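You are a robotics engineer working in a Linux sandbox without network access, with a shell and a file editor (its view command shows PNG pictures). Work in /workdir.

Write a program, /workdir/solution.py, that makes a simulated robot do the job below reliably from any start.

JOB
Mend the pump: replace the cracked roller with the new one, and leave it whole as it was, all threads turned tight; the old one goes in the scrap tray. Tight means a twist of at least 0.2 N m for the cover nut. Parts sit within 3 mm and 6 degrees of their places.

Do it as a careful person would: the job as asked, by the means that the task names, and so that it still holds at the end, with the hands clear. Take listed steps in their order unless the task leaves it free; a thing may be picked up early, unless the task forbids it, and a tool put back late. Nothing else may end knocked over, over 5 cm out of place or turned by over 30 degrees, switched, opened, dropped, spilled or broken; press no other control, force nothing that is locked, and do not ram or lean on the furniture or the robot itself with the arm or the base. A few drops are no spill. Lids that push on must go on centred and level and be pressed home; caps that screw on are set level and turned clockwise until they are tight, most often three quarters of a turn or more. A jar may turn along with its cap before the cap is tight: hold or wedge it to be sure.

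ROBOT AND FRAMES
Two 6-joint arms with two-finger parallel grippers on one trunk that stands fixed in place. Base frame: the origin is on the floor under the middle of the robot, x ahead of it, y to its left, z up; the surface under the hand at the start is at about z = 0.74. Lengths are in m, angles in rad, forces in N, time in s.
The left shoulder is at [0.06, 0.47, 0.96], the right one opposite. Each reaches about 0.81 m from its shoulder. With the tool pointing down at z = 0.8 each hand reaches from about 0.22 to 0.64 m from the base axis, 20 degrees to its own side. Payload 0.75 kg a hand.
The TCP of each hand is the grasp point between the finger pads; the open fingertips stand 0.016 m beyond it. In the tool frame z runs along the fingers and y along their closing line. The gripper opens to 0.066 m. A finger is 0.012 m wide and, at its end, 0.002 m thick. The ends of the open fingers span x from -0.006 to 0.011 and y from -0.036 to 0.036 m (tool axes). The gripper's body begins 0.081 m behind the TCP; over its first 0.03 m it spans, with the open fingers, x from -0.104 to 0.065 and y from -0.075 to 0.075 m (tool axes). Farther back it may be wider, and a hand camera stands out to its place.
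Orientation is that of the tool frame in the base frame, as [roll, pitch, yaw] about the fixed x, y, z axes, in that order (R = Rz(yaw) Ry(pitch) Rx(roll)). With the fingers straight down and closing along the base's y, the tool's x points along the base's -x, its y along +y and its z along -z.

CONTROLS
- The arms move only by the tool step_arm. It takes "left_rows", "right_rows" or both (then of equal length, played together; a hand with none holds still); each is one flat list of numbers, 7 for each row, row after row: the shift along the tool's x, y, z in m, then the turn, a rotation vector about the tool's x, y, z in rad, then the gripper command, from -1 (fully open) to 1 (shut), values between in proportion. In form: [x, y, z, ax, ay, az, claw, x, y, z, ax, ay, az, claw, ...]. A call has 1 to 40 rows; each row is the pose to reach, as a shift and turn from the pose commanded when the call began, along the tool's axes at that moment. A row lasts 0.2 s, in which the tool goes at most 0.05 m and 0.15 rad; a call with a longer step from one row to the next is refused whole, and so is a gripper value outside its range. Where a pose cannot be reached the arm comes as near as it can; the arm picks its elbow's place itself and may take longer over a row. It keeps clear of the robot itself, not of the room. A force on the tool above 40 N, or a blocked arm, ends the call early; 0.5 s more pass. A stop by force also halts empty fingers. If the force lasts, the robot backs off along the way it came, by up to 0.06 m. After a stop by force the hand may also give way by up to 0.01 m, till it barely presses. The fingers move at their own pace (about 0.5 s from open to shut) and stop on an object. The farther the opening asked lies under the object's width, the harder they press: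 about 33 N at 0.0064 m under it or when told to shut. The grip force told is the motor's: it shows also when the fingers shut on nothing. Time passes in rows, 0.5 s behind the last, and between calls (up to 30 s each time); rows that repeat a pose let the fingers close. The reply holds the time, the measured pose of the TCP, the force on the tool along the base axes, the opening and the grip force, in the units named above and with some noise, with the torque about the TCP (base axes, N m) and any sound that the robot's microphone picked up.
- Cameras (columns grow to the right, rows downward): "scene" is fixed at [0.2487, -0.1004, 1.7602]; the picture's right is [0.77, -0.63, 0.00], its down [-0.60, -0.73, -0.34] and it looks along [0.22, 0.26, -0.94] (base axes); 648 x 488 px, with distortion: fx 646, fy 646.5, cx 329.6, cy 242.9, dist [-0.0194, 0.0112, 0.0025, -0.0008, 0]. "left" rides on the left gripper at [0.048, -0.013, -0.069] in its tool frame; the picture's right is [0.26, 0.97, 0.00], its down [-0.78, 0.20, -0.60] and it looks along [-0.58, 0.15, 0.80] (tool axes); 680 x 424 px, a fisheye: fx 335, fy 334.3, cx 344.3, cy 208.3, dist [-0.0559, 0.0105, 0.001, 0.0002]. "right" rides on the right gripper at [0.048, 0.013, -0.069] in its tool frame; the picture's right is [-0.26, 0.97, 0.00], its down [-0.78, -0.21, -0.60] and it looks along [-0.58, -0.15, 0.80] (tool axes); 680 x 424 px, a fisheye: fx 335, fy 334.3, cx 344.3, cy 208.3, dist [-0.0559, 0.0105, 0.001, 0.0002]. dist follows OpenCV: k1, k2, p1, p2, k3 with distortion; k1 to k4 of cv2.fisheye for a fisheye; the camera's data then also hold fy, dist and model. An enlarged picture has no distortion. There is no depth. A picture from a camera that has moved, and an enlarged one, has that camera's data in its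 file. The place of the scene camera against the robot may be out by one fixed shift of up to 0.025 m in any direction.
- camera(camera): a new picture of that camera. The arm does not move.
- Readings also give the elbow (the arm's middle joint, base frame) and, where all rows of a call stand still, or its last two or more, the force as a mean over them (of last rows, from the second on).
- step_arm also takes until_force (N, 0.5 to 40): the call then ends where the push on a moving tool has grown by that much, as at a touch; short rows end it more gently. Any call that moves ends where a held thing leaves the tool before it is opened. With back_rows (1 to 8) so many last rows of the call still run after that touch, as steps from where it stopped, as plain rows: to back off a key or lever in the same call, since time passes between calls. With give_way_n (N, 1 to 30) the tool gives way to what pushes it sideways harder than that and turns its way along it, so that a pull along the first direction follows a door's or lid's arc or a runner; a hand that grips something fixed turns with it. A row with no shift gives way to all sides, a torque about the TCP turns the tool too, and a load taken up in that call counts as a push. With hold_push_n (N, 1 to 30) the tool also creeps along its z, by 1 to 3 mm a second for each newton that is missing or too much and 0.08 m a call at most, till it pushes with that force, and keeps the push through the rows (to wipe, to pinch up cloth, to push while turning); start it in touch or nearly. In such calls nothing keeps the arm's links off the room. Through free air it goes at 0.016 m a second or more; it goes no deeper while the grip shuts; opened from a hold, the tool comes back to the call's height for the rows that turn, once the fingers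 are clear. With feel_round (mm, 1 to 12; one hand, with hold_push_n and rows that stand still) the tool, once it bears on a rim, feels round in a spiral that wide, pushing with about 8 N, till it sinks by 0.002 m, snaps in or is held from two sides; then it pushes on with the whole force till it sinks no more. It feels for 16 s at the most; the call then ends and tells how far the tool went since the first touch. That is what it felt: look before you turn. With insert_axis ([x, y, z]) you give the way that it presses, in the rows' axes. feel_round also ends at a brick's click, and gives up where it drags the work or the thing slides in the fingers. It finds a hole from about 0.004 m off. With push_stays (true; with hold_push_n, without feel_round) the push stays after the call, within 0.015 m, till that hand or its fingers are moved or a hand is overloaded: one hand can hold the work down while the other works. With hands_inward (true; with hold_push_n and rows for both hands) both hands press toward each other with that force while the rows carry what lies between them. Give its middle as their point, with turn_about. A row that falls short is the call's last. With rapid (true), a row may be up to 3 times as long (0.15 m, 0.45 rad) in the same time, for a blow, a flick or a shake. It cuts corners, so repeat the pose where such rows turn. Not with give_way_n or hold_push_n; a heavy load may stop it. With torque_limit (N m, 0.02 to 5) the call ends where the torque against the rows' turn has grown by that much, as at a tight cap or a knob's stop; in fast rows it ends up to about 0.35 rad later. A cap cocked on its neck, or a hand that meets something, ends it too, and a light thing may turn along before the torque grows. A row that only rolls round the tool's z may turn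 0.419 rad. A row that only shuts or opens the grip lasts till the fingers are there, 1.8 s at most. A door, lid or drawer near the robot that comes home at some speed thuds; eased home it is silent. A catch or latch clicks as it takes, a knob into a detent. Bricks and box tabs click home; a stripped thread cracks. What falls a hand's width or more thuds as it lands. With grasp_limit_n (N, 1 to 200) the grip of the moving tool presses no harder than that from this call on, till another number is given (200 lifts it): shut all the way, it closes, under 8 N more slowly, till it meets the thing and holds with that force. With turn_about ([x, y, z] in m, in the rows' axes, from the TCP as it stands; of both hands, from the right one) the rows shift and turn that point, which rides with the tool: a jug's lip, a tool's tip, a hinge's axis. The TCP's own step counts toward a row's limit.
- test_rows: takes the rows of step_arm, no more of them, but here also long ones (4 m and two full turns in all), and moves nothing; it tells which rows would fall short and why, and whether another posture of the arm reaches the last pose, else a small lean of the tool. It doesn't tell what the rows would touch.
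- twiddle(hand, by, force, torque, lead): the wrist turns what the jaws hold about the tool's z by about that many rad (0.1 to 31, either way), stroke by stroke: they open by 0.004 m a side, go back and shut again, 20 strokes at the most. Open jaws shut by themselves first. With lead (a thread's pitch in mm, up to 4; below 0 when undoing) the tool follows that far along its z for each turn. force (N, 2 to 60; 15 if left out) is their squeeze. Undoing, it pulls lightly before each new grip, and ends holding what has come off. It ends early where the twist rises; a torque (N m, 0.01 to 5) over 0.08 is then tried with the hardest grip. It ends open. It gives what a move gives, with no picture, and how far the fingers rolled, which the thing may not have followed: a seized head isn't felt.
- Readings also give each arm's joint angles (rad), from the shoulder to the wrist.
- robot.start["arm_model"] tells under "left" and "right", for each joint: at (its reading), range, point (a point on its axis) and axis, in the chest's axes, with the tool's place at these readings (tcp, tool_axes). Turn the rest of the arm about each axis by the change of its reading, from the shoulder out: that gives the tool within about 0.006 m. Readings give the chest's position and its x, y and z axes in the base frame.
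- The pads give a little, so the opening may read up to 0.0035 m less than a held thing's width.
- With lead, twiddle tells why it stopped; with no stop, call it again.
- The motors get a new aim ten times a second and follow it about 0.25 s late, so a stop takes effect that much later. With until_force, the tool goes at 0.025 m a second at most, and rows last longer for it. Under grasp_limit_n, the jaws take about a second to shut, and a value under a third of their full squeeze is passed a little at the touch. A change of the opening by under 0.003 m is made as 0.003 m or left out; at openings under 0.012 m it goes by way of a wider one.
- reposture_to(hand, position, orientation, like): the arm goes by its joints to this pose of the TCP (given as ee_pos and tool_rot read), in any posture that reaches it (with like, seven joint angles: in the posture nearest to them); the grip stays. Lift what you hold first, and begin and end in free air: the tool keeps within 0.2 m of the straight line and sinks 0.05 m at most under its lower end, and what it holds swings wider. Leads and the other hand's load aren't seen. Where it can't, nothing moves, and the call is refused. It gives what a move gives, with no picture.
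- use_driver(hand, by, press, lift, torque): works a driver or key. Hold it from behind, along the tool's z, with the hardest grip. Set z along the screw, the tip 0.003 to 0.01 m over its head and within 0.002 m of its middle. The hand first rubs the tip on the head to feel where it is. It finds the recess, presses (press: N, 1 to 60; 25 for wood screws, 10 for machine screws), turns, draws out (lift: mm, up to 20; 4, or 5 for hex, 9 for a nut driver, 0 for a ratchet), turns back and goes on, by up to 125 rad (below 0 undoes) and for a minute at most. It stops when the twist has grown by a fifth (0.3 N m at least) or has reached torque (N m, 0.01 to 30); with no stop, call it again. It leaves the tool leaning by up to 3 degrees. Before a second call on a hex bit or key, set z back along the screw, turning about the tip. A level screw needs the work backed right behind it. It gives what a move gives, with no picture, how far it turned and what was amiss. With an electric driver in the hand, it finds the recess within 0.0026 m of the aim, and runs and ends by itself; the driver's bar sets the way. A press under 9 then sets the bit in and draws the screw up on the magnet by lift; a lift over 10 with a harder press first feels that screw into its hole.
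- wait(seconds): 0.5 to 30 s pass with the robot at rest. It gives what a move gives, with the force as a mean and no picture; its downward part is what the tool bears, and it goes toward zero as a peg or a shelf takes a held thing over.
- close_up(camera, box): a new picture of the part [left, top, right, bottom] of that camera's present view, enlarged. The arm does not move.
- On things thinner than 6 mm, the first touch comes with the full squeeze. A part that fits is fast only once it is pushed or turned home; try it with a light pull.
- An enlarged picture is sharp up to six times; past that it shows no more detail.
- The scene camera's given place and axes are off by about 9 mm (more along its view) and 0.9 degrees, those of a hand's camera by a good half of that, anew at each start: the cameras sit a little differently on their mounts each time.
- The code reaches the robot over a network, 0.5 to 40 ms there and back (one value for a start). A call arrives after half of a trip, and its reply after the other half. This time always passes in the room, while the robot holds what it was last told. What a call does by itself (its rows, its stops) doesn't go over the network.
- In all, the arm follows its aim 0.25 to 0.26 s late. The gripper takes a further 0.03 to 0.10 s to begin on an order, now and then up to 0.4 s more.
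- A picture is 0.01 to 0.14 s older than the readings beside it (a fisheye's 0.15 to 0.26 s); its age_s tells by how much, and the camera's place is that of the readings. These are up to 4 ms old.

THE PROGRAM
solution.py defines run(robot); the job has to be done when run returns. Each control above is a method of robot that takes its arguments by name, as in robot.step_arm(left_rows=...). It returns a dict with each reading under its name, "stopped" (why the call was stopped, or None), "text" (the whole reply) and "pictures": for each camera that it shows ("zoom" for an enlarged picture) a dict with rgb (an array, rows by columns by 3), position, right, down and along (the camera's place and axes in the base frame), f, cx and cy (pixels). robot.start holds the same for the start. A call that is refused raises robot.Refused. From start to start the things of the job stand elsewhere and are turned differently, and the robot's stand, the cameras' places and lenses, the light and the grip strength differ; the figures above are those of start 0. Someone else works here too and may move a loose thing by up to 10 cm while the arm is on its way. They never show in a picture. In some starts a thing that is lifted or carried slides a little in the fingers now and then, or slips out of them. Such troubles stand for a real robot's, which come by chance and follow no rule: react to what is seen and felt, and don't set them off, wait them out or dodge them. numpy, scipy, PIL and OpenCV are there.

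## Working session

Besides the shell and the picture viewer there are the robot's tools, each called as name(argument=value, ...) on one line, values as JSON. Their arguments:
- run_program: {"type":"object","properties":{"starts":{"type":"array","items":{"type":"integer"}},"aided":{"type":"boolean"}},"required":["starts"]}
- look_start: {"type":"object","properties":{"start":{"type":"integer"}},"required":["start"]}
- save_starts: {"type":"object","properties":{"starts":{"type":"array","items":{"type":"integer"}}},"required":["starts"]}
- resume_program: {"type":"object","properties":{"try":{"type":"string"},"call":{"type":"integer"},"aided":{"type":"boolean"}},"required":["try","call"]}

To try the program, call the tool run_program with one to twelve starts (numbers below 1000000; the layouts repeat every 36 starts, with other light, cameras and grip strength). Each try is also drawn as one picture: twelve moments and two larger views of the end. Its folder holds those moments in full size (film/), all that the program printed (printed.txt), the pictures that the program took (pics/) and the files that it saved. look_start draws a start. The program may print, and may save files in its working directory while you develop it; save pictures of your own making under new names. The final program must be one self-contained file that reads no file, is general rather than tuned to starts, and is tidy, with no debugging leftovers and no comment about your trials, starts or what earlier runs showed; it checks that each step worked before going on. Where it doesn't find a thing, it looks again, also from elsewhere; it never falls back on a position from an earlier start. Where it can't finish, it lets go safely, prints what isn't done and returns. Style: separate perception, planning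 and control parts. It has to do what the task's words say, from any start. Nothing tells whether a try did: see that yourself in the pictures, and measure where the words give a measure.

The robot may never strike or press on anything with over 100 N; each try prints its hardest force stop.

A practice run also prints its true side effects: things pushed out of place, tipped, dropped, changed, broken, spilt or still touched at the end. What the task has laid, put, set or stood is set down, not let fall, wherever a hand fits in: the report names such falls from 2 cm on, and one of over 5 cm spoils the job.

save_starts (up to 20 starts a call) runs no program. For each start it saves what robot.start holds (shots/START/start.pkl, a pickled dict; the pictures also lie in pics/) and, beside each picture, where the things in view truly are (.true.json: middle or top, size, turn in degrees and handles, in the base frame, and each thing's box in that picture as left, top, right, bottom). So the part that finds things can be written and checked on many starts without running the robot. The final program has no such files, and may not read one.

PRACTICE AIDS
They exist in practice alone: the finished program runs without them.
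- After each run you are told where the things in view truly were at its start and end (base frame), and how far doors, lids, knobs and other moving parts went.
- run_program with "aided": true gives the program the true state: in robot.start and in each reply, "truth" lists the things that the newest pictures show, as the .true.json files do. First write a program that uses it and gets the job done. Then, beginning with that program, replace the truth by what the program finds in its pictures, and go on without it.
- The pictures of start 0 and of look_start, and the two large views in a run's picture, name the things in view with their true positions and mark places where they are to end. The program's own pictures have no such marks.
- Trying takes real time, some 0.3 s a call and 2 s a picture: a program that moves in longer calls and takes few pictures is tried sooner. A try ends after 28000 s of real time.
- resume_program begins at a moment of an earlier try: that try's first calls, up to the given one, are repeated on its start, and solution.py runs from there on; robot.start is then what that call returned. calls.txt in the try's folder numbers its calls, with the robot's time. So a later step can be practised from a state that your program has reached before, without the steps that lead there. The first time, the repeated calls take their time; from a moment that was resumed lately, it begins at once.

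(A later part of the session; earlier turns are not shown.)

```bash
cd /workdir && cat src/a_geometry.py src/a_kin.py src/b_shapes.py
```

```text
"""Mend the dosing pump: swap the cracked roller for the new one and close the pump up again.

Parts of the program: geometry, shapes of the things, perception, planning, control, the job.
All poses are in the base frame as the working arm reads it. The hand camera tells where the
pump and the parts lie in that frame, afresh at every place, which cancels the arm's own errors.
"""
import math
from dataclasses import dataclass, field, replace
from functools import cache, partial

import cv2
import numpy as np
from scipy import ndimage
from scipy.spatial import ConvexHull
from scipy.spatial.transform import Rotation

# ============================================================================ geometry

MM = 0.001
DEG = math.pi / 180
UP = np.array([0.0, 0.0, 1.0])


def unit(v):
    v = np.asarray(v, float)
    return v / np.maximum(np.linalg.norm(v, axis=-1, keepdims=True), 1e-12)


def norm(v):
    return float(np.linalg.norm(v))


def wrap(angle, period=2 * math.pi):
    return (angle + period / 2) % period - period / 2


def ramp(values, low, high):
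    return np.clip((values - low) / (high - low), 0, 1)


def circle(radius, count, first=0.0):
    angles = first + np.arange(count) * 2 * math.pi / count
    return radius * np.column_stack([np.cos(angles), np.sin(angles)])


def rot(vector):
    return Rotation.from_rotvec(np.asarray(vector, float)).as_matrix()


def rot_z(angle):
    return rot(UP * angle)


def upright(heading):
    """The tool's axes with the fingers down and its camera on the side of this heading."""
    return rot_z(heading) @ np.diag([1.0, -1.0, -1.0])


def rotvec(matrix):
    return Rotation.from_matrix(matrix).as_rotvec()


def swing(a, b):
    """The smallest rotation that takes direction a to direction b."""
    axis = np.cross(a, b)
    return rot(unit(axis) * math.atan2(norm(axis), float(np.dot(a, b))))


def angle_between(a, b):
    return math.atan2(norm(np.cross(a, b)), float(np.dot(a, b)))


class Pose:
    """A rigid transform: place p and axes R."""

    def __init__(self, p=(0, 0, 0), R=np.eye(3)):
        self.p, self.R = np.array(p, float), np.array(R, float)

    def __matmul__(self, other):
        return Pose(self.R @ other.p + self.p, self.R @ other.R)

    def __call__(self, points):
        return np.asarray(points, float) @ self.R.T + self.p

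    def inverse(self):
        return Pose(-self.R.T @ self.p, self.R.T)

    def shifted(self, shift):
        return Pose(self.p + shift, self.R)

    def raised(self, height):
        return self.shifted(UP * height)

    def spun(self, angle):
        return Pose(self.p, rot_z(angle) @ self.R)

    def turned(self, vector, about):
        turn = rot(vector)
        return Pose(about + turn @ (self.p - about), turn @ self.R)

    @property
    def axis(self):
        return self.R[:, 2]

    @property
    def yaw(self):
        return math.atan2(self.R[1, 0], self.R[0, 0])


class Chain:
    """The kinematics of one arm, from the model that the robot gives."""

    def __init__(self, model, chest):
        self.used = [j for j, axis in enumerate(model["axis"]) if norm(axis) > 0]
        self.at = np.array(model["at"])[self.used]
        self.range = np.array(model["range"])[self.used]
        self.points = chest(np.array(model["point"])[self.used])
        self.axes = unit(np.array(model["axis"])[self.used] @ chest.R.T)
        self.tool = chest @ Pose(model["tcp"], rot(rotvec(np.array(model["tool_axes"]).T)))
        self.shoulder = self.points[1]
        self.reach = norm(self.points[2] - self.points[1]) + norm(self.points[4] - self.points[2])
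        self.wrist_length = norm(self.tool.p - self.points[4])

    def forward(self, q):
        """The tool's pose and the Jacobian (shift, turn) at joint angles q."""
        turns = Rotation.from_rotvec(self.axes * (q - self.at)[:, None]).as_matrix()
        p, R, points, axes = np.zeros(3), np.eye(3), [], []
        for point, axis, turn in zip(self.points, self.axes, turns):
            points.append(R @ point + p)
            axes.append(R @ axis)
            p, R = p + R @ (point - turn @ point), R @ turn
        pose = Pose(p, R) @ self.tool
        return pose, np.vstack([np.cross(axes, pose.p - np.array(points)).T, np.array(axes).T])

    def inverse(self, target, q):
        """The joint angles near q that give the pose, or come nearest to it."""
        for _ in range(30):
            pose, jacobian = self.forward(q)
            miss = difference(target, pose)
            if np.abs(miss).max() < 1e-6:
                break
            damping = 1e-7 + 0.05 * miss[:3] @ miss[:3]
            step = np.linalg.solve(jacobian.T @ jacobian + damping * np.eye(6), jacobian.T @ miss)
            q = q + step / max(1.0, np.abs(step).max() / 0.4)
        return q

    def spare_reach(self, pose):
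        """How much farther from the shoulder the wrist could go."""
        return self.reach - norm(pose.p - self.wrist_length * pose.axis - self.shoulder)


def difference(a, b):
    """Shift and turn that take pose b to pose a."""
    return np.concatenate([a.p - b.p, rotvec(a.R @ b.R.T)])


def nudged(pose, change, pivot):
    return pose.turned(change[3:], pivot).shifted(change[:3])


def spread(shift, turn, axes=np.eye(3)):
    """A covariance of shift and turn from their sizes along and about the given axes."""
    frame = np.kron(np.eye(2), axes)
    return frame @ np.diag(np.concatenate([np.ones(3) * shift, np.ones(3) * turn]) ** 2) @ frame.T


# ============================================================================ shapes of the things

COLOURS = {
    "board": (65, 100, 135), "white": (200, 197, 182), "dark": (62, 62, 62), "black": (42, 42, 42),
    "red": (150, 55, 50), "steel": (140, 148, 152), "roller": (172, 172, 166), "brown": (100, 72, 48),
    "yellow": (170, 135, 15), "tube": (170, 160, 130), "hole": (25, 25, 25), "unknown": (0, 0, 0),
    "glass": (0, 0, 0),
}
MATERIALS = list(COLOURS)
PALETTE = np.array([COLOURS[name] for name in MATERIALS], float)


@dataclass(frozen=True)
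class Prism:
    """An upright prism with round corners (a cylinder where half is zero), in mm."""
    colour: str
    radius: float
    bottom: float
    top: float
    at: tuple = (0.0, 0.0)
    half: tuple = (0.0, 0.0)
    fillet: float = 0.0
    bore: float = 0.0
    weight: float = 1.0
    spacing: float = 2.0

    def moved(self, x, y, z):
        return replace(self, at=(self.at[0] + x, self.at[1] + y), bottom=self.bottom + z, top=self.top + z)

    def distance(self, points):
        """How far points lie outside the cross-section."""
        x, y = (np.abs(points[:, k] - self.at[k]) - self.half[k] for k in (0, 1))
        return np.hypot(np.maximum(x, 0), np.maximum(y, 0)) + np.minimum(np.maximum(x, y), 0) - self.radius

    def skin(self):
        flat = self.outline(self.radius)[0]
        return np.vstack([np.column_stack([flat, np.full(len(flat), z)]) for z in (self.bottom, self.top)])

    def outline(self, radius):
        """Points round the cross-section, and their outward normals."""
        a, b = self.half
        count = max(5, int(self.radius * math.pi / 2 / self.spacing))
        points, normals = [], []
        for k, corner in enumerate(np.array([(a, b), (-a, b), (-a, -b), (a, -b)])):
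            angles = (k + (np.arange(count) + 0.5) / count) * math.pi / 2
            arc = np.column_stack([np.cos(angles), np.sin(angles)])
            points.append(corner + radius * arc)
            normals.append(arc)
            side = np.round([-math.sin(k * math.pi / 2), math.cos(k * math.pi / 2)])
            steps = np.arange(self.spacing / 2, 2 * (b if k % 2 else a), self.spacing)
            points.append(corner + radius * side + np.outer(steps, [-side[1], side[0]]))
            normals.append(np.tile(side, (len(steps), 1)))
        return np.vstack(points) + self.at, np.vstack(normals)

    def edges(self, eye):
        """The outer contour as seen from eye: points and outward normals."""
        points, normals = [], []
        flat, out = self.outline(self.radius - self.fillet)
        for level, sign in ((self.top - self.fillet, 1), (self.bottom + self.fillet, -1)):
            across = np.sum((eye[:2] - flat) * out, axis=1)
            along = sign * (eye[2] - level)
            spread = np.arccos(np.clip(self.fillet / np.hypot(across, along), -1, 1))
            for side in (1, -1):
                phi = wrap(np.arctan2(along, across) + side * spread)
                ok = (phi >= 0) & (phi <= math.pi / 2)
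                n = np.column_stack([out[ok] * np.cos(phi[ok])[:, None], sign * np.sin(phi[ok])])
                points.append(np.column_stack([flat[ok], np.full(ok.sum(), level)]) + self.fillet * n)
                normals.append(n)
        levels = np.arange(self.bottom + self.fillet + 0.75, self.top - self.fillet - 0.5, self.spacing)
        for signs in np.array([(1, 1), (-1, 1), (-1, -1), (1, -1)]):
            centre = signs * self.half + self.at
            to_eye = eye[:2] - centre
            if norm(to_eye) > self.radius:
                for side in (1, -1):
                    phi = math.atan2(to_eye[1], to_eye[0]) + side * math.acos(self.radius / norm(to_eye))
                    n = np.array([math.cos(phi), math.sin(phi), 0.0])
                    if np.all(n[:2] * signs >= 0):
                        points.append(np.append(centre, 0) + self.radius * n + np.outer(levels, UP))
                        normals.append(np.tile(n, (len(levels), 1)))
        return np.vstack(points), np.vstack(normals)

    def hit(self, eye, rays):
        """How far along each ray it is first met (inf if never)."""
        start = eye - (*self.at, (self.top + self.bottom) / 2)
        size = np.array([self.half[0] + self.radius, self.half[1] + self.radius, (self.top - self.bottom) / 2])
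        size = size - 0.15 * self.fillet
        safe = np.where(np.abs(rays) < 1e-9, 1e-9, rays)
        first, second = (-size - start) / safe, (size - start) / safe
        enter, leave = np.minimum(first, second).max(axis=1), np.maximum(first, second).min(axis=1)
        if self.half == (0.0, 0.0):
            a = np.sum(safe[:, :2] ** 2, axis=1)
            middle = -(safe[:, :2] @ start[:2]) / a
            gap = start[:2] @ start[:2] / a - middle ** 2
            width = np.sqrt(np.maximum(self.radius ** 2 / a - gap, 0))
            enter, leave = np.maximum(enter, middle - width), np.minimum(leave, middle + width)
            width = np.sqrt(np.maximum(self.bore ** 2 / a - gap, 0))
            enter = np.where(np.abs(enter - middle) < width, middle + width, enter)
        return np.where((enter < leave) & (enter > 0), enter, np.inf)


class Hull:
    """A convex solid, in mm, that only hides things."""
    colour, weight = "unknown", 0.0

    def __init__(self, corners):
        self.corners = np.array(corners, float)
        self.planes = np.unique(ConvexHull(corners).equations.round(6), axis=0)

    def skin(self):
        return np.linspace(self.corners[:, None], self.corners, 12).reshape(-1, 3)

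    def hit(self, eye, rays):
        slope = rays @ self.planes[:, :3].T
        slope = np.where(np.abs(slope) < 1e-9, 1e-9, slope)
        t = -(self.planes[:, :3] @ eye + self.planes[:, 3]) / slope
        enter = np.where(slope < 0, t, -np.inf).max(axis=1)
        leave = np.where(slope > 0, t, np.inf).min(axis=1)
        return np.where((enter < leave) & (leave > 0), np.maximum(enter, 0), np.inf)


@dataclass(frozen=True)
class Ridge:
    """A straight contour, in mm, with the solid on the side away from outward."""
    start: tuple
    end: tuple
    outward: tuple
    colour: str = "black"
    weight: float = 1.0
    spacing: float = 0.7

    def edges(self, eye):
        start, end = np.array(self.start, float), np.array(self.end, float)
        points = np.linspace(start, end, max(6, int(norm(end - start) / self.spacing)))[1:-1]
        n = unit(np.cross(end - start, eye - points))
        return points, n * np.sign(n @ self.outward)[:, None]

    def hit(self, eye, rays):
        return np.full(len(rays), np.inf)


@dataclass(frozen=True)
class Rim:
    """A level circle, in mm, that is lighter (shade 1) or darker (shade -1) inside than outside."""
    radius: float
    level: float
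    shade: int
    at: tuple = (0.0, 0.0)
    near_side_only: bool = False
    colour: str = "hole"
    weight: float = 0.45

    def moved(self, x, y, z):
        return replace(self, at=(self.at[0] + x, self.at[1] + y), level=self.level + z)

    def edges(self, eye):
        out = circle(1.0, int(6 * self.radius))
        points = np.column_stack([self.radius * out + self.at, np.full(len(out), self.level)])
        out = np.column_stack([out, np.zeros(len(out))])
        n = unit(np.cross(np.cross(UP, out), eye - points))
        n *= np.sign(np.sum(n * out, axis=1))[:, None]
        shown = (np.sum(unit(eye - points) * out, axis=1) > 0.1) | (not self.near_side_only)
        return points[shown], n[shown]

    def hit(self, eye, rays):
        return np.full(len(rays), np.inf)


@dataclass
class Body:
    """Solids that move together; the pose is in m."""
    solids: list
    pose: Pose = field(default_factory=Pose)


@dataclass(frozen=True)
class Probe:
    """Points, in mm, that show a tint (sign 1) or do not (sign -1) at one of some heights."""
    tint: str
    sign: int
    heights: tuple
    points: np.ndarray


@dataclass(frozen=True, eq=False)
class Kind:
    """What a thing looks like and how it is held. Its origin is the middle of its foot; sizes in mm."""
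    solids: list
    probes: list
    symmetry: float = 0.0
    width: float = 0.0
    grip_level: float = 0.0

    @property
    def prisms(self):
        return [solid for solid in self.solids if isinstance(solid, Prism)]

    @property
    def radius(self):
        return max(norm(np.abs(solid.at) + solid.half) + solid.radius for solid in self.prisms)

    @property
    def height(self):
        return max(solid.top for solid in self.prisms)


def mirrored(*points):
    return np.array([(sx * x, sy * y) for x, y in points for sx in (1, -1) for sy in (1, -1)], float)


def disc_probes(tint, inner, outer, top):
    return [Probe(tint, 1, (top,), np.vstack([circle(radius, 12) for radius in inner])),
            Probe("board", 1, (top,), circle(outer, 16))]


def roller_kind(colour, tint):
    return Kind([Prism(colour, 11, 0, 30, spacing=1), Rim(4.3, 30, -1), Rim(11, 30, 1, near_side_only=True)],
                disc_probes(tint, (7.5,), 16, 30), width=21, grip_level=34)


STUD_X, STUD_TOP, PIN_TOP, SHAFT_TOP = 82.0, 112.0, 119.0, 143.0
PINS = circle(25.0, 3, 270 * DEG)

DRIVE = Kind(
    [Prism("white", 6, 3, 75, half=(99, 64), fillet=6, spacing=3), Prism("dark", 52.9, 75, 94.8, bore=42),
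     Prism("dark", 0.01, 0, 15, at=(0, -70), half=(103, 1.5), weight=0),
     Ridge((-94, -70.3, 64.5), (94, -70.3, 64.5), (0, 0, 1), "dark", weight=0.3, spacing=3),
     Prism("tube", 41, 75, 88, bore=36.5, weight=0), Prism("steel", 36, 75, 82, weight=0),
     Prism("steel", 4, 82, SHAFT_TOP, weight=0),
     *(solid for side in (1, -1) for solid in (
         Prism("dark", 0.01, 75, 94, at=(side * 62, 0), half=(12, 7.87)),
         Prism("dark", 11.9, 75, 94.8, at=(side * STUD_X, 0)),
         Prism("steel", 3, 95, STUD_TOP, at=(side * STUD_X, 0), weight=0),
         Prism("tube", 3, 82, 88, at=(side * 39, 54), half=(0, 20), weight=0)))],
    [Probe("light", 1, (75,), mirrored((92, 57), (92, 35), (65, 57), (70, 40), (30, 60))),
     Probe("dark", 1, (95,), np.vstack([mirrored((82, 5), (66, 0)), circle(48, 12)])),
     Probe("board", 1, (0, 75), mirrored((118, 20), (118, 60), (95, 83), (55, 83), (20, 83)))],
    symmetry=math.pi)
NUT = Kind([Prism("black", 12.72, 4.6, 15.3, spacing=1), Prism("black", 8, 0, 4.6, weight=0)],
           disc_probes("dark", (8,), 18, 15), width=24, grip_level=22.5)
CAP = Kind([Prism("red", 11.9, 0, 16.2, fillet=1.5, spacing=1)],
           disc_probes("red", (3, 8), 17, 16), width=23, grip_level=19)
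PLATE = Kind([Prism("steel", 33, 0, 4, spacing=1.5), Prism("steel", 11, 4, 21, weight=0), Rim(4.7, 21, -1),
              *(Rim(4, 4, -1, tuple(pin)) for pin in PINS)],
             disc_probes("light", (17, 28), 39, 4), symmetry=120 * DEG, width=21, grip_level=23)
COVER = Kind([Prism("black", 3.1, 61.2, 79.2, half=(16.76, 3.83), fillet=3.1, spacing=1),
              Prism("glass", 47, 5, 61, weight=0),
              *(Prism("glass", 53 - abs(x) / 2, 0, 5, at=(x, 0), weight=0) for x in (-82, -55, -28, 0, 28, 55, 82))],
             [Probe("dark", 1, (78,), mirrored((3, 3), (9, 3), (15, 3))),
              Probe("dark", -1, (61, 79), mirrored((26, 3), (5, 13), (16, 13)))],
             symmetry=math.pi, width=13, grip_level=83)
ROLLER = roller_kind("roller", "light")
CRACKED_ROLLER = roller_kind("brown", "brown")
TRAY = Kind([Prism("yellow", 8, 0, 26, half=(42, 32))],
            [Probe("yellow", 1, (4, 26), mirrored((44, 12), (44, 32), (25, 34), (8, 34), (20, 20))),
             Probe("yellow", -1, (0, 26), mirrored((57, 12), (57, 32), (38, 47), (12, 47)))],
            symmetry=math.pi)
TRAY_FLOOR = 4.0


def finger_ridges(opening):
    """The contours of the two fingertips, in the tool frame."""
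    y = opening / MM / 2 - 0.07
    return [ridge for s in (1, -1) for ridge in (
        Ridge((8.24, s * y, 16), (-0.69, s * y, 16), (0, -s, 1)),
        Ridge((-1.55, s * (y + 0.1), 15), (-9.76, s * (y + 2.3), -8), (-1, -s, 0)),
        Ridge((8.94, s * (y + 2.33), 15), (12.34, s * (y + 9.59), -2), (1, s * 0.2, 1)))]


def finger_hulls(opening, margin=0.8):
    """The room that the two fingers take up, in the tool frame."""
    y, m = opening / MM / 2, margin
    tip = [(x, dy, 16 + m) for x in (-1.2 - m, 8.7 + m) for dy in (-m, 2 + m)]
    waist = [(x, dy, -32) for x in (-19 - m, 18.4 + m) for dy in (4.5 - m, 22.7 + m)]
    root = [(x, dy, z) for x in (-28, 32) for dy in (6, 32) for z in (-38, -75)]
    return [Hull([(x, s * (y + dy), z) for x, dy, z in corners])
            for s in (1, -1) for corners in (tip + waist, waist + root)]


@cache
def hand_points(opening):
    """Points on the fingers, the gripper's body and its camera, in the tool frame (m)."""
    depths, points = (0, 25, 45, 55, 70), []
    for depth in range(0, 81, 8):
        near, far, thick = (np.interp(depth, depths, sizes) for sizes in (
            (9, 14, 18, 23, 28), (-1, -10, -19.5, -23, -28), (2, 13, 22, 25.5, 27)))
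        points += [(x, s * (opening / MM / 2 + y), 16 - depth) for x in np.linspace(far, near, 5)
                   for y in (0.096 * depth, thick) for s in (1, -1)]
    for xs, half_width, z in (((-32, 32), 75, -72), ((-104, -40), 28, -95), ((40, 65), 24, -61)):
        points += [(x, y, z) for x in np.linspace(*xs, 6) for y in np.linspace(-half_width, half_width, half_width // 6)]
    return np.array(points) * MM
```

```bash
cd /workdir && cat src/c_fit.py src/c_search.py src/d_calib.py
```

```text
# ============================================================================ perception: pictures and contours

class View:
    """One picture with its lens and the pose of its camera (x right, y down, z ahead)."""

    def __init__(self, picture, pose=None):
        self.rgb = np.asarray(picture["rgb"], np.float32)
        self.smooth = cv2.GaussianBlur(self.rgb, (0, 0), 0.8)
        self.pose = pose or camera_pose(picture)
        self.focal = np.array([picture["f"], picture.get("fy", picture["f"])], float)
        self.centre = np.array([picture["cx"], picture["cy"]], float) - PIXEL_MIDDLE
        self.model, self.dist = picture.get("model"), np.asarray(picture.get("dist", np.zeros(5)), float)
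        self.size = np.array(self.rgb.shape[1::-1])

    def project(self, points):
        """Pixels of points; far outside the picture for those that the lens cannot see."""
        local = (np.asarray(points, float) - self.pose.p) @ self.pose.R
        xy = local[..., :2] / np.maximum(local[..., 2:], 1e-6)
        r = np.maximum(np.linalg.norm(xy, axis=-1, keepdims=True), 1e-9)
        if self.model == "fisheye":
            theta = np.arctan(r)
            xy = xy / r * theta * np.polyval([*self.dist[3::-1], 1], theta ** 2)
            xy = np.where(theta > FISHEYE_RIM, 1e3, xy)
        elif self.model:
            k1, k2, p1, p2 = self.dist[:4]
            x, y = xy[..., :1], xy[..., 1:]
            skew = np.concatenate([2 * p1 * x * y + p2 * (r ** 2 + 2 * x ** 2),
                                   2 * p2 * x * y + p1 * (r ** 2 + 2 * y ** 2)], axis=-1)
            xy = np.where(r > 1.2, 1e3, xy * (1 + k1 * r ** 2 + k2 * r ** 4) + skew)
        return xy * self.focal + self.centre

    def inside(self, pixels, margin=2):
        return np.all((pixels >= margin) & (pixels <= self.size - 1 - margin), axis=-1)

    def colours(self, pixels):
        """Colours at a 2-D array of pixels."""
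        grid = np.clip(pixels, -10, 5000).astype(np.float32)
        return cv2.remap(self.smooth, grid[..., 0], grid[..., 1], cv2.INTER_LINEAR, borderMode=cv2.BORDER_REPLICATE)


PIXEL_MIDDLE = 0.5
FISHEYE_RIM = 58 * DEG


def camera_pose(picture):
    axes = np.column_stack([picture["right"], picture["down"], picture["along"]])
    return Pose(picture["position"], rot(rotvec(axes)))


def cast(bodies, eye, rays, skip=None):
    """Distance to the first solid along each ray, and its material.

    skip is (body, numbers): for each ray, the one solid of that body that it passes through.
    """
    depth, material = np.full(len(rays), np.inf), np.zeros(len(rays), int)
    for body in bodies:
        start, local = body.pose.inverse()(eye) / MM, rays @ body.pose.R
        for number, solid in enumerate(body.solids):
            if solid.colour == "glass":
                continue
            t = solid.hit(start, local) * MM
            nearer = t < depth
            if skip is not None and body is skip[0]:
                nearer &= skip[1] != number
            depth[nearer], material[nearer] = t[nearer], MATERIALS.index(solid.colour)
    return depth, material


@dataclass
class Contour:
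    """Visible contour points of a body (in its frame) and the step in colour expected across each."""
    points: np.ndarray
    normals: np.ndarray
    step: np.ndarray
    weight: np.ndarray

    def __getitem__(self, chosen):
        return Contour(*(values[chosen] for values in vars(self).values()))

    def __len__(self):
        return len(self.points)


def visible_contour(body, others, view):
    eye = view.pose.p
    local_eye = body.pose.inverse()(eye) / MM
    pieces = [(k, s, *s.edges(local_eye)) for k, s in enumerate(body.solids) if s.weight]
    points, normals = (np.concatenate([piece[i] for piece in pieces]) for i in (2, 3))
    number, own, weight, shade = np.vstack([
        np.tile([k, MATERIALS.index(s.colour), s.weight, getattr(s, "shade", 0)], (len(p), 1))
        for k, s, p, _ in pieces]).T
    number, own, points = number.astype(int), own.astype(int), points * MM
    probes = body.pose(points + 0.4 * MM * normals) - eye
    depth, behind = cast([body, *others], eye, unit(probes), (body, number))
    step = np.where(shade[:, None], shade[:, None] * PALETTE[MATERIALS.index("white")], PALETTE[own] - PALETTE[behind])
    strength = np.linalg.norm(step, axis=1)
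    on_board = (behind == 0) & (PALETTE[own].sum(axis=1) > 250)
    step[on_board] -= 0.7 * step[on_board].mean(axis=1, keepdims=True)
    keep = (depth > np.linalg.norm(probes, axis=1) - 1.5 * MM) & (strength > 55)
    keep &= ((behind != MATERIALS.index("unknown")) | (shade != 0)) & view.inside(view.project(body.pose(points)), 4)
    return Contour(points, normals, unit(step), weight)[keep]


def image_frame(contour, pose, view):
    """Pixels of the contour points and their outward normals in the picture."""
    points = pose(contour.points)
    along = np.cross(contour.normals @ pose.R.T, unit(points - view.pose.p))
    pixels = view.project(points)
    tangent = unit(view.project(points + 1e-5 * along) - pixels)
    normal = np.column_stack([tangent[:, 1], -tangent[:, 0]])
    outward = view.project(pose(contour.points + 1e-5 * contour.normals)) - pixels
    return pixels, normal * np.sign(np.sum(normal * outward, axis=1))[:, None]


def edge_responses(contour, pixels, normals, view, reach):
    """For each point, how well the picture steps as expected, from reach pixels inside to reach outside."""
    offsets = np.arange(-reach - 1, reach + 1.01, 0.5)
    spots = pixels[:, None] + offsets[:, None] * normals[:, None]
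    tangents = (normals[:, ::-1] * (1, -1))[:, None]
    colours = sum(view.colours(spots + side * tangents) for side in (-1.2, 0, 1.2)) / 3
    profile = np.einsum("nkc,nc->nk", colours, contour.step)
    slope = (profile[:, :-2] - profile[:, 2:]) * view.inside(spots[:, 1:-1], 1)
    return offsets[1:-1], slope / (colours.mean(axis=(1, 2))[:, None] + 25)


def find_edges(contour, pixels, normals, view, reach):
    """Offsets in pixels to the best edge near each point, and how far each can be trusted (0 to 1)."""
    offsets, response = edge_responses(contour, pixels, normals, view, reach)
    middle = response[:, 1:-1]
    peaks = (middle >= response[:, :-2]) & (middle > response[:, 2:]) & (middle > 0)
    score = np.where(peaks, np.sqrt(np.maximum(middle, 0)) * np.exp(-0.5 * (offsets[1:-1] / reach) ** 2), 0)
    rows, best = np.arange(len(pixels)), score.argmax(axis=1) + 1
    before, peak, after = (response[rows, best + i] for i in (-1, 0, 1))
    fine = 0.25 * (before - after) / np.minimum(before - 2 * peak + after, -1e-9)
    trust = np.clip((peak - 0.012) / 0.05, 0, 1) * (score.max(axis=1) > 0)
    return offsets[best] + np.clip(fine, -0.25, 0.25), trust


@dataclass
class Fit:
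    """A fitted pose, the share of the contour that was found, and the uncertainty (shift, turn)."""
    pose: Pose
    share: float
    count: int
    change: np.ndarray
    covariance: np.ndarray

    def surprise(self, doubt):
        """How unlikely the change is for this doubt: the square of so many standard deviations."""
        return float(self.change @ np.linalg.solve(doubt, self.change))


def fit_body(body, others, views, doubt, pivot, reaches):
    """Move a body till its contour lies on the edges in the views.

    doubt is the covariance of its given pose at the pivot; reaches are the search ranges of the
    rounds, in pixels of a hand camera's plain picture.
    """
    stiffness = np.linalg.inv(doubt)
    change, result = np.zeros(6), Fit(body.pose, 0.0, 0, np.zeros(6), doubt)
    for reach in reaches:
        moved = Body(body.solids, nudged(body.pose, change, pivot))
        rows = []
        for view in views:
            contour = visible_contour(moved, others, view)
            if len(contour) < 5:
                continue
            scale = max(1.0, view.focal[0] / 335) ** (1.0 if reach > 3 else 0.5)
            pixels, normals = image_frame(contour, moved.pose, view)
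            offsets, trust = find_edges(contour, pixels, normals, view, math.ceil(reach * scale))
            slopes = [np.sum((view.project(nudged(body.pose, change + d, pivot)(contour.points)) - pixels) * normals, 1)
                      for d in np.eye(6) * 1e-5]
            slopes = np.column_stack(slopes) / 1e-5
            trust = trust * (np.abs(slopes).max(axis=1) < 1e6)
            rows.append(np.column_stack([slopes / scale, offsets / scale, trust, contour.weight]))
        if not rows:
            return result
        rows = np.vstack(rows)
        slopes, (offsets, trust, weight) = rows[:, :6], rows[:, 6:].T
        step, noise = np.zeros(6), EDGE_NOISE * max(1.0, reach / 4)
        for width in np.geomspace(reach, max(0.5, reach / 6), 8):
            w = trust * weight / (1 + ((offsets - slopes @ step) / width) ** 2) ** 2 / noise ** 2
            information = slopes.T @ (slopes * w[:, None]) + stiffness
            step = np.linalg.solve(information, slopes.T @ (w * offsets) - stiffness @ change)
        change = change + step
        good = (np.abs(offsets - slopes @ step) * weight < 1.0) & (trust > 0.1)
        result = Fit(nudged(body.pose, change, pivot), float(np.average(good, weights=weight)), int(good.sum()),
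                     change, np.linalg.inv(information))
    return result


EDGE_NOISE = 1.0


# ============================================================================ perception: searching the bench by colour

CELL = 3 * MM
GRID = np.stack(np.meshgrid(np.arange(0.12, 0.78, CELL), np.arange(-0.36, 0.66, CELL), indexing="ij"), axis=-1)
BOARD_COLOUR = np.array([85.0, 115.0, 145.0])


def tints(view):
    """How much each pixel belongs to each class of colour, with the blue board as the white balance."""
    rgb = view.smooth + 3
    bluish = (rgb[..., 2] - rgb[..., 0] > 0.11 * rgb.sum(axis=2)) & (rgb.sum(axis=2) > 150)
    if bluish.sum() > 2000:
        rgb = rgb * (BOARD_COLOUR / np.percentile(rgb[bluish], 60, axis=0)).astype(np.float32)
    light = rgb.sum(axis=2) / BOARD_COLOUR.sum()
    r, g, b = np.moveaxis(rgb / rgb.sum(axis=2, keepdims=True), 2, 0)
    board = ramp(b - r, 0.09, 0.12) * ramp(light, 0.25, 0.35)
    grey = ramp(np.abs(b - r), 0.14, 0.09)
    return {"board": board,
            "light": grey * ramp(light, 0.72, 0.95),
            "dark": ramp(light, 0.8, 0.62) * (1 - board) * ramp(r - b, 0.2, 0.1),
            "red": ramp(r - g, 0.17, 0.24),
            "brown": ramp(r - b, 0.1, 0.17) * ramp(r - g, 0.24, 0.17) * ramp(r - g, 0.02, 0.05),
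            "yellow": ramp(g - b, 0.14, 0.2) * ramp(r - g, -0.02, 0.02)}


def open_pixels(view, hiders):
    """The part of a picture that the lens shows and that none of these bodies hides."""
    columns, rows = np.meshgrid(np.arange(view.size[0]), np.arange(view.size[1]))
    seen = np.hypot(columns - view.centre[0], rows - view.centre[1]) < 0.92 * view.focal[0] * FISHEYE_RIM
    hidden = np.zeros(seen.shape, np.uint8)
    for body in hiders:
        for solid in body.solids:
            if isinstance(solid, (Prism, Hull)):
                pixels = view.project(body.pose(solid.skin() * MM))
                pixels = pixels[np.abs(pixels).max(axis=1) < 2000].astype(np.int32)
                if len(pixels):
                    cv2.fillConvexPoly(hidden, cv2.convexHull(pixels), 1)
    return seen & (cv2.dilate(hidden, np.ones((5, 5), np.uint8)) == 0)


class Chart:
    """The tints of one view laid out on the bench's grid: 1 for yes, -1 for no, 0 where hidden."""

    def __init__(self, view, level, hiders):
        self.view, self.level, self.pixels = view, level, {}
        seen = open_pixels(view, hiders)
        self.votes = {name: ((2 * tint - 1) * seen).astype(np.float32) for name, tint in tints(view).items()}

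    def layer(self, tint, height):
        if height not in self.pixels:
            points = np.dstack([GRID, np.full(GRID.shape[:2], self.level + height * MM)])
            self.pixels[height] = np.clip(self.view.project(points), -10, 5000).astype(np.float32)
        return cv2.remap(self.votes[tint], self.pixels[height], None, cv2.INTER_LINEAR)

    def vote(self, tint, points):
        pixels = np.clip(self.view.project(points), -10, 5000).astype(np.float32)
        return float(cv2.remap(self.votes[tint], pixels[None], None, cv2.INTER_LINEAR).mean())

    def match(self, kind, bonus=0.0, count=1):
        """The best places for a thing of this kind, as (score, pose); bonus is added to the map of scores."""
        layers = [np.max([probe.sign * self.layer(probe.tint, z) for z in probe.heights], axis=0)
                  for probe in kind.probes]
        yaws = np.arange(0, math.pi, CELL * 2 / (kind.radius * MM)) if kind.symmetry == math.pi else [0.0]
        scores = np.zeros((len(yaws), *GRID.shape[:2]), np.float32)
        for score, yaw in zip(scores, yaws):
            for probe, layer in zip(kind.probes, layers):
                cells = np.round(probe.points @ rot_z(yaw)[:2, :2].T * MM / CELL).astype(int)
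                half = np.abs(cells).max()
                padded = np.pad(layer, half)
                for i, j in cells + half:
                    score += padded[i:i + layer.shape[0], j:j + layer.shape[1]] / (len(cells) * len(layers))
        best, found = scores.max(axis=0), []
        ranking = cv2.GaussianBlur(best, (0, 0), 0.8) + bonus
        for _ in range(count):
            i, j = np.unravel_index(ranking.argmax(), ranking.shape)
            found.append((float(best[i, j]), Pose([*GRID[i, j], self.level], rot_z(yaws[scores[:, i, j].argmax()]))))
            ranking = ranking - 9 * (np.linalg.norm(GRID - GRID[i, j], axis=2) < 20 * MM)
        return found


# ============================================================================ perception: where the hands truly are

BOARD_LEVEL = 0.75


class Calibration:
    """A Kalman filter over the errors of both arms and cameras and the place of the pump.

    For each arm: six joint offsets, the sag of three joints and six errors of the camera's mount.
    For the pump: x, y, z and yaw.
    """
    ARM = {"left": slice(0, 15), "right": slice(15, 30)}
    PUMP = slice(30, 34)
    FINGERTIP = np.array([0.0, 0.0, 10 * MM])
    LOCAL_DOUBT = spread(0.5 * MM, 0.12 * DEG)

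    def __init__(self, chains):
        self.chains, self.mounts = chains, {}
        arm = np.diag(np.array([1.5 * DEG] * 6 + [0.02] * 3 + [0.3 * MM] * 3 + [0.4 * DEG] * 3) ** 2)
        self.state, self.doubt = np.zeros(34), np.zeros((34, 34))
        self.state[32], self.doubt[32, 32] = BOARD_LEVEL, (6 * MM) ** 2
        for part in self.ARM.values():
            self.doubt[part, part] = arm

    def joint_errors(self, side, q, state=None):
        values = (self.state if state is None else state)[self.ARM[side]]
        lever = self.chains[side].forward(q)[1][2]
        errors = values[:6].copy()
        errors[[1, 2, 4]] += values[6:9] * (lever[[1, 2, 4]] - np.sign(lever[[1, 2, 4]]) * (0.45, 0.3, 0))
        return errors

    def tool(self, side, q, state=None):
        return self.chains[side].forward(q + self.joint_errors(side, q, state))[0]

    def camera(self, side, q, state=None):
        values = (self.state if state is None else state)[self.ARM[side]]
        return self.tool(side, q, state) @ nudged(self.mounts[side], values[9:], self.FINGERTIP)

    def pump(self, state=None):
        *place, yaw = (self.state if state is None else state)[self.PUMP]
        return Pose(place, rot_z(yaw))

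    def doubt_pump(self, shift, turn, pose=None):
        """Allow for the pump having moved by about so much, from where it was or from this pose."""
        if pose:
            self.state = np.concatenate([self.state[:30], pose.p[:2], [self.state[32], pose.yaw]])
        self.doubt = self.doubt + np.diag(np.concatenate([np.zeros(30), [shift, shift, 0, turn]]) ** 2)

    def expectation(self, side, q, pivot):
        """How the pump's seeming pose depends on the state, and the doubt about that pose."""
        camera, pump = self.camera(side, q), self.pump()
        local = pump.inverse()(pivot)
        slopes = np.zeros((6, 34))
        for k in np.r_[self.ARM[side], self.PUMP]:
            state = self.state + 1e-5 * (np.arange(34) == k)
            seeming = camera @ self.camera(side, q, state).inverse() @ self.pump(state)
            slopes[:, k] = np.concatenate([seeming(local) - pivot, rotvec(seeming.R @ pump.R.T)]) / 1e-5
        return slopes, slopes @ self.doubt @ slopes.T + self.LOCAL_DOUBT

    def learn(self, slopes, expected, fit):
        gain = self.doubt @ slopes.T @ np.linalg.inv(expected)
        self.state = self.state + gain @ fit.change
        self.doubt = self.doubt - gain @ (expected - fit.covariance) @ gain.T


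def fit_mount(views, opening):
    """Where the camera truly sits on the gripper, from the fingertips in its views (posed in the tool frame)."""
    fingers = Body(finger_ridges(opening))
    eye = views[0].pose
    tries = [fit_body(Body(fingers.solids, Pose(shift)), [], views, spread(5 * MM, 0.4 * DEG), eye.p,
                      (14, 10, 6, 4, 2, 2))
             for shift in [np.zeros(3)] + [eye.R @ d * 4.5 * MM for d in np.vstack([np.eye(3)[:2], -np.eye(3)[:2]])]]
    best = max(tries, key=lambda fit: fit.count)
    return best.pose.inverse() @ eye, best
```

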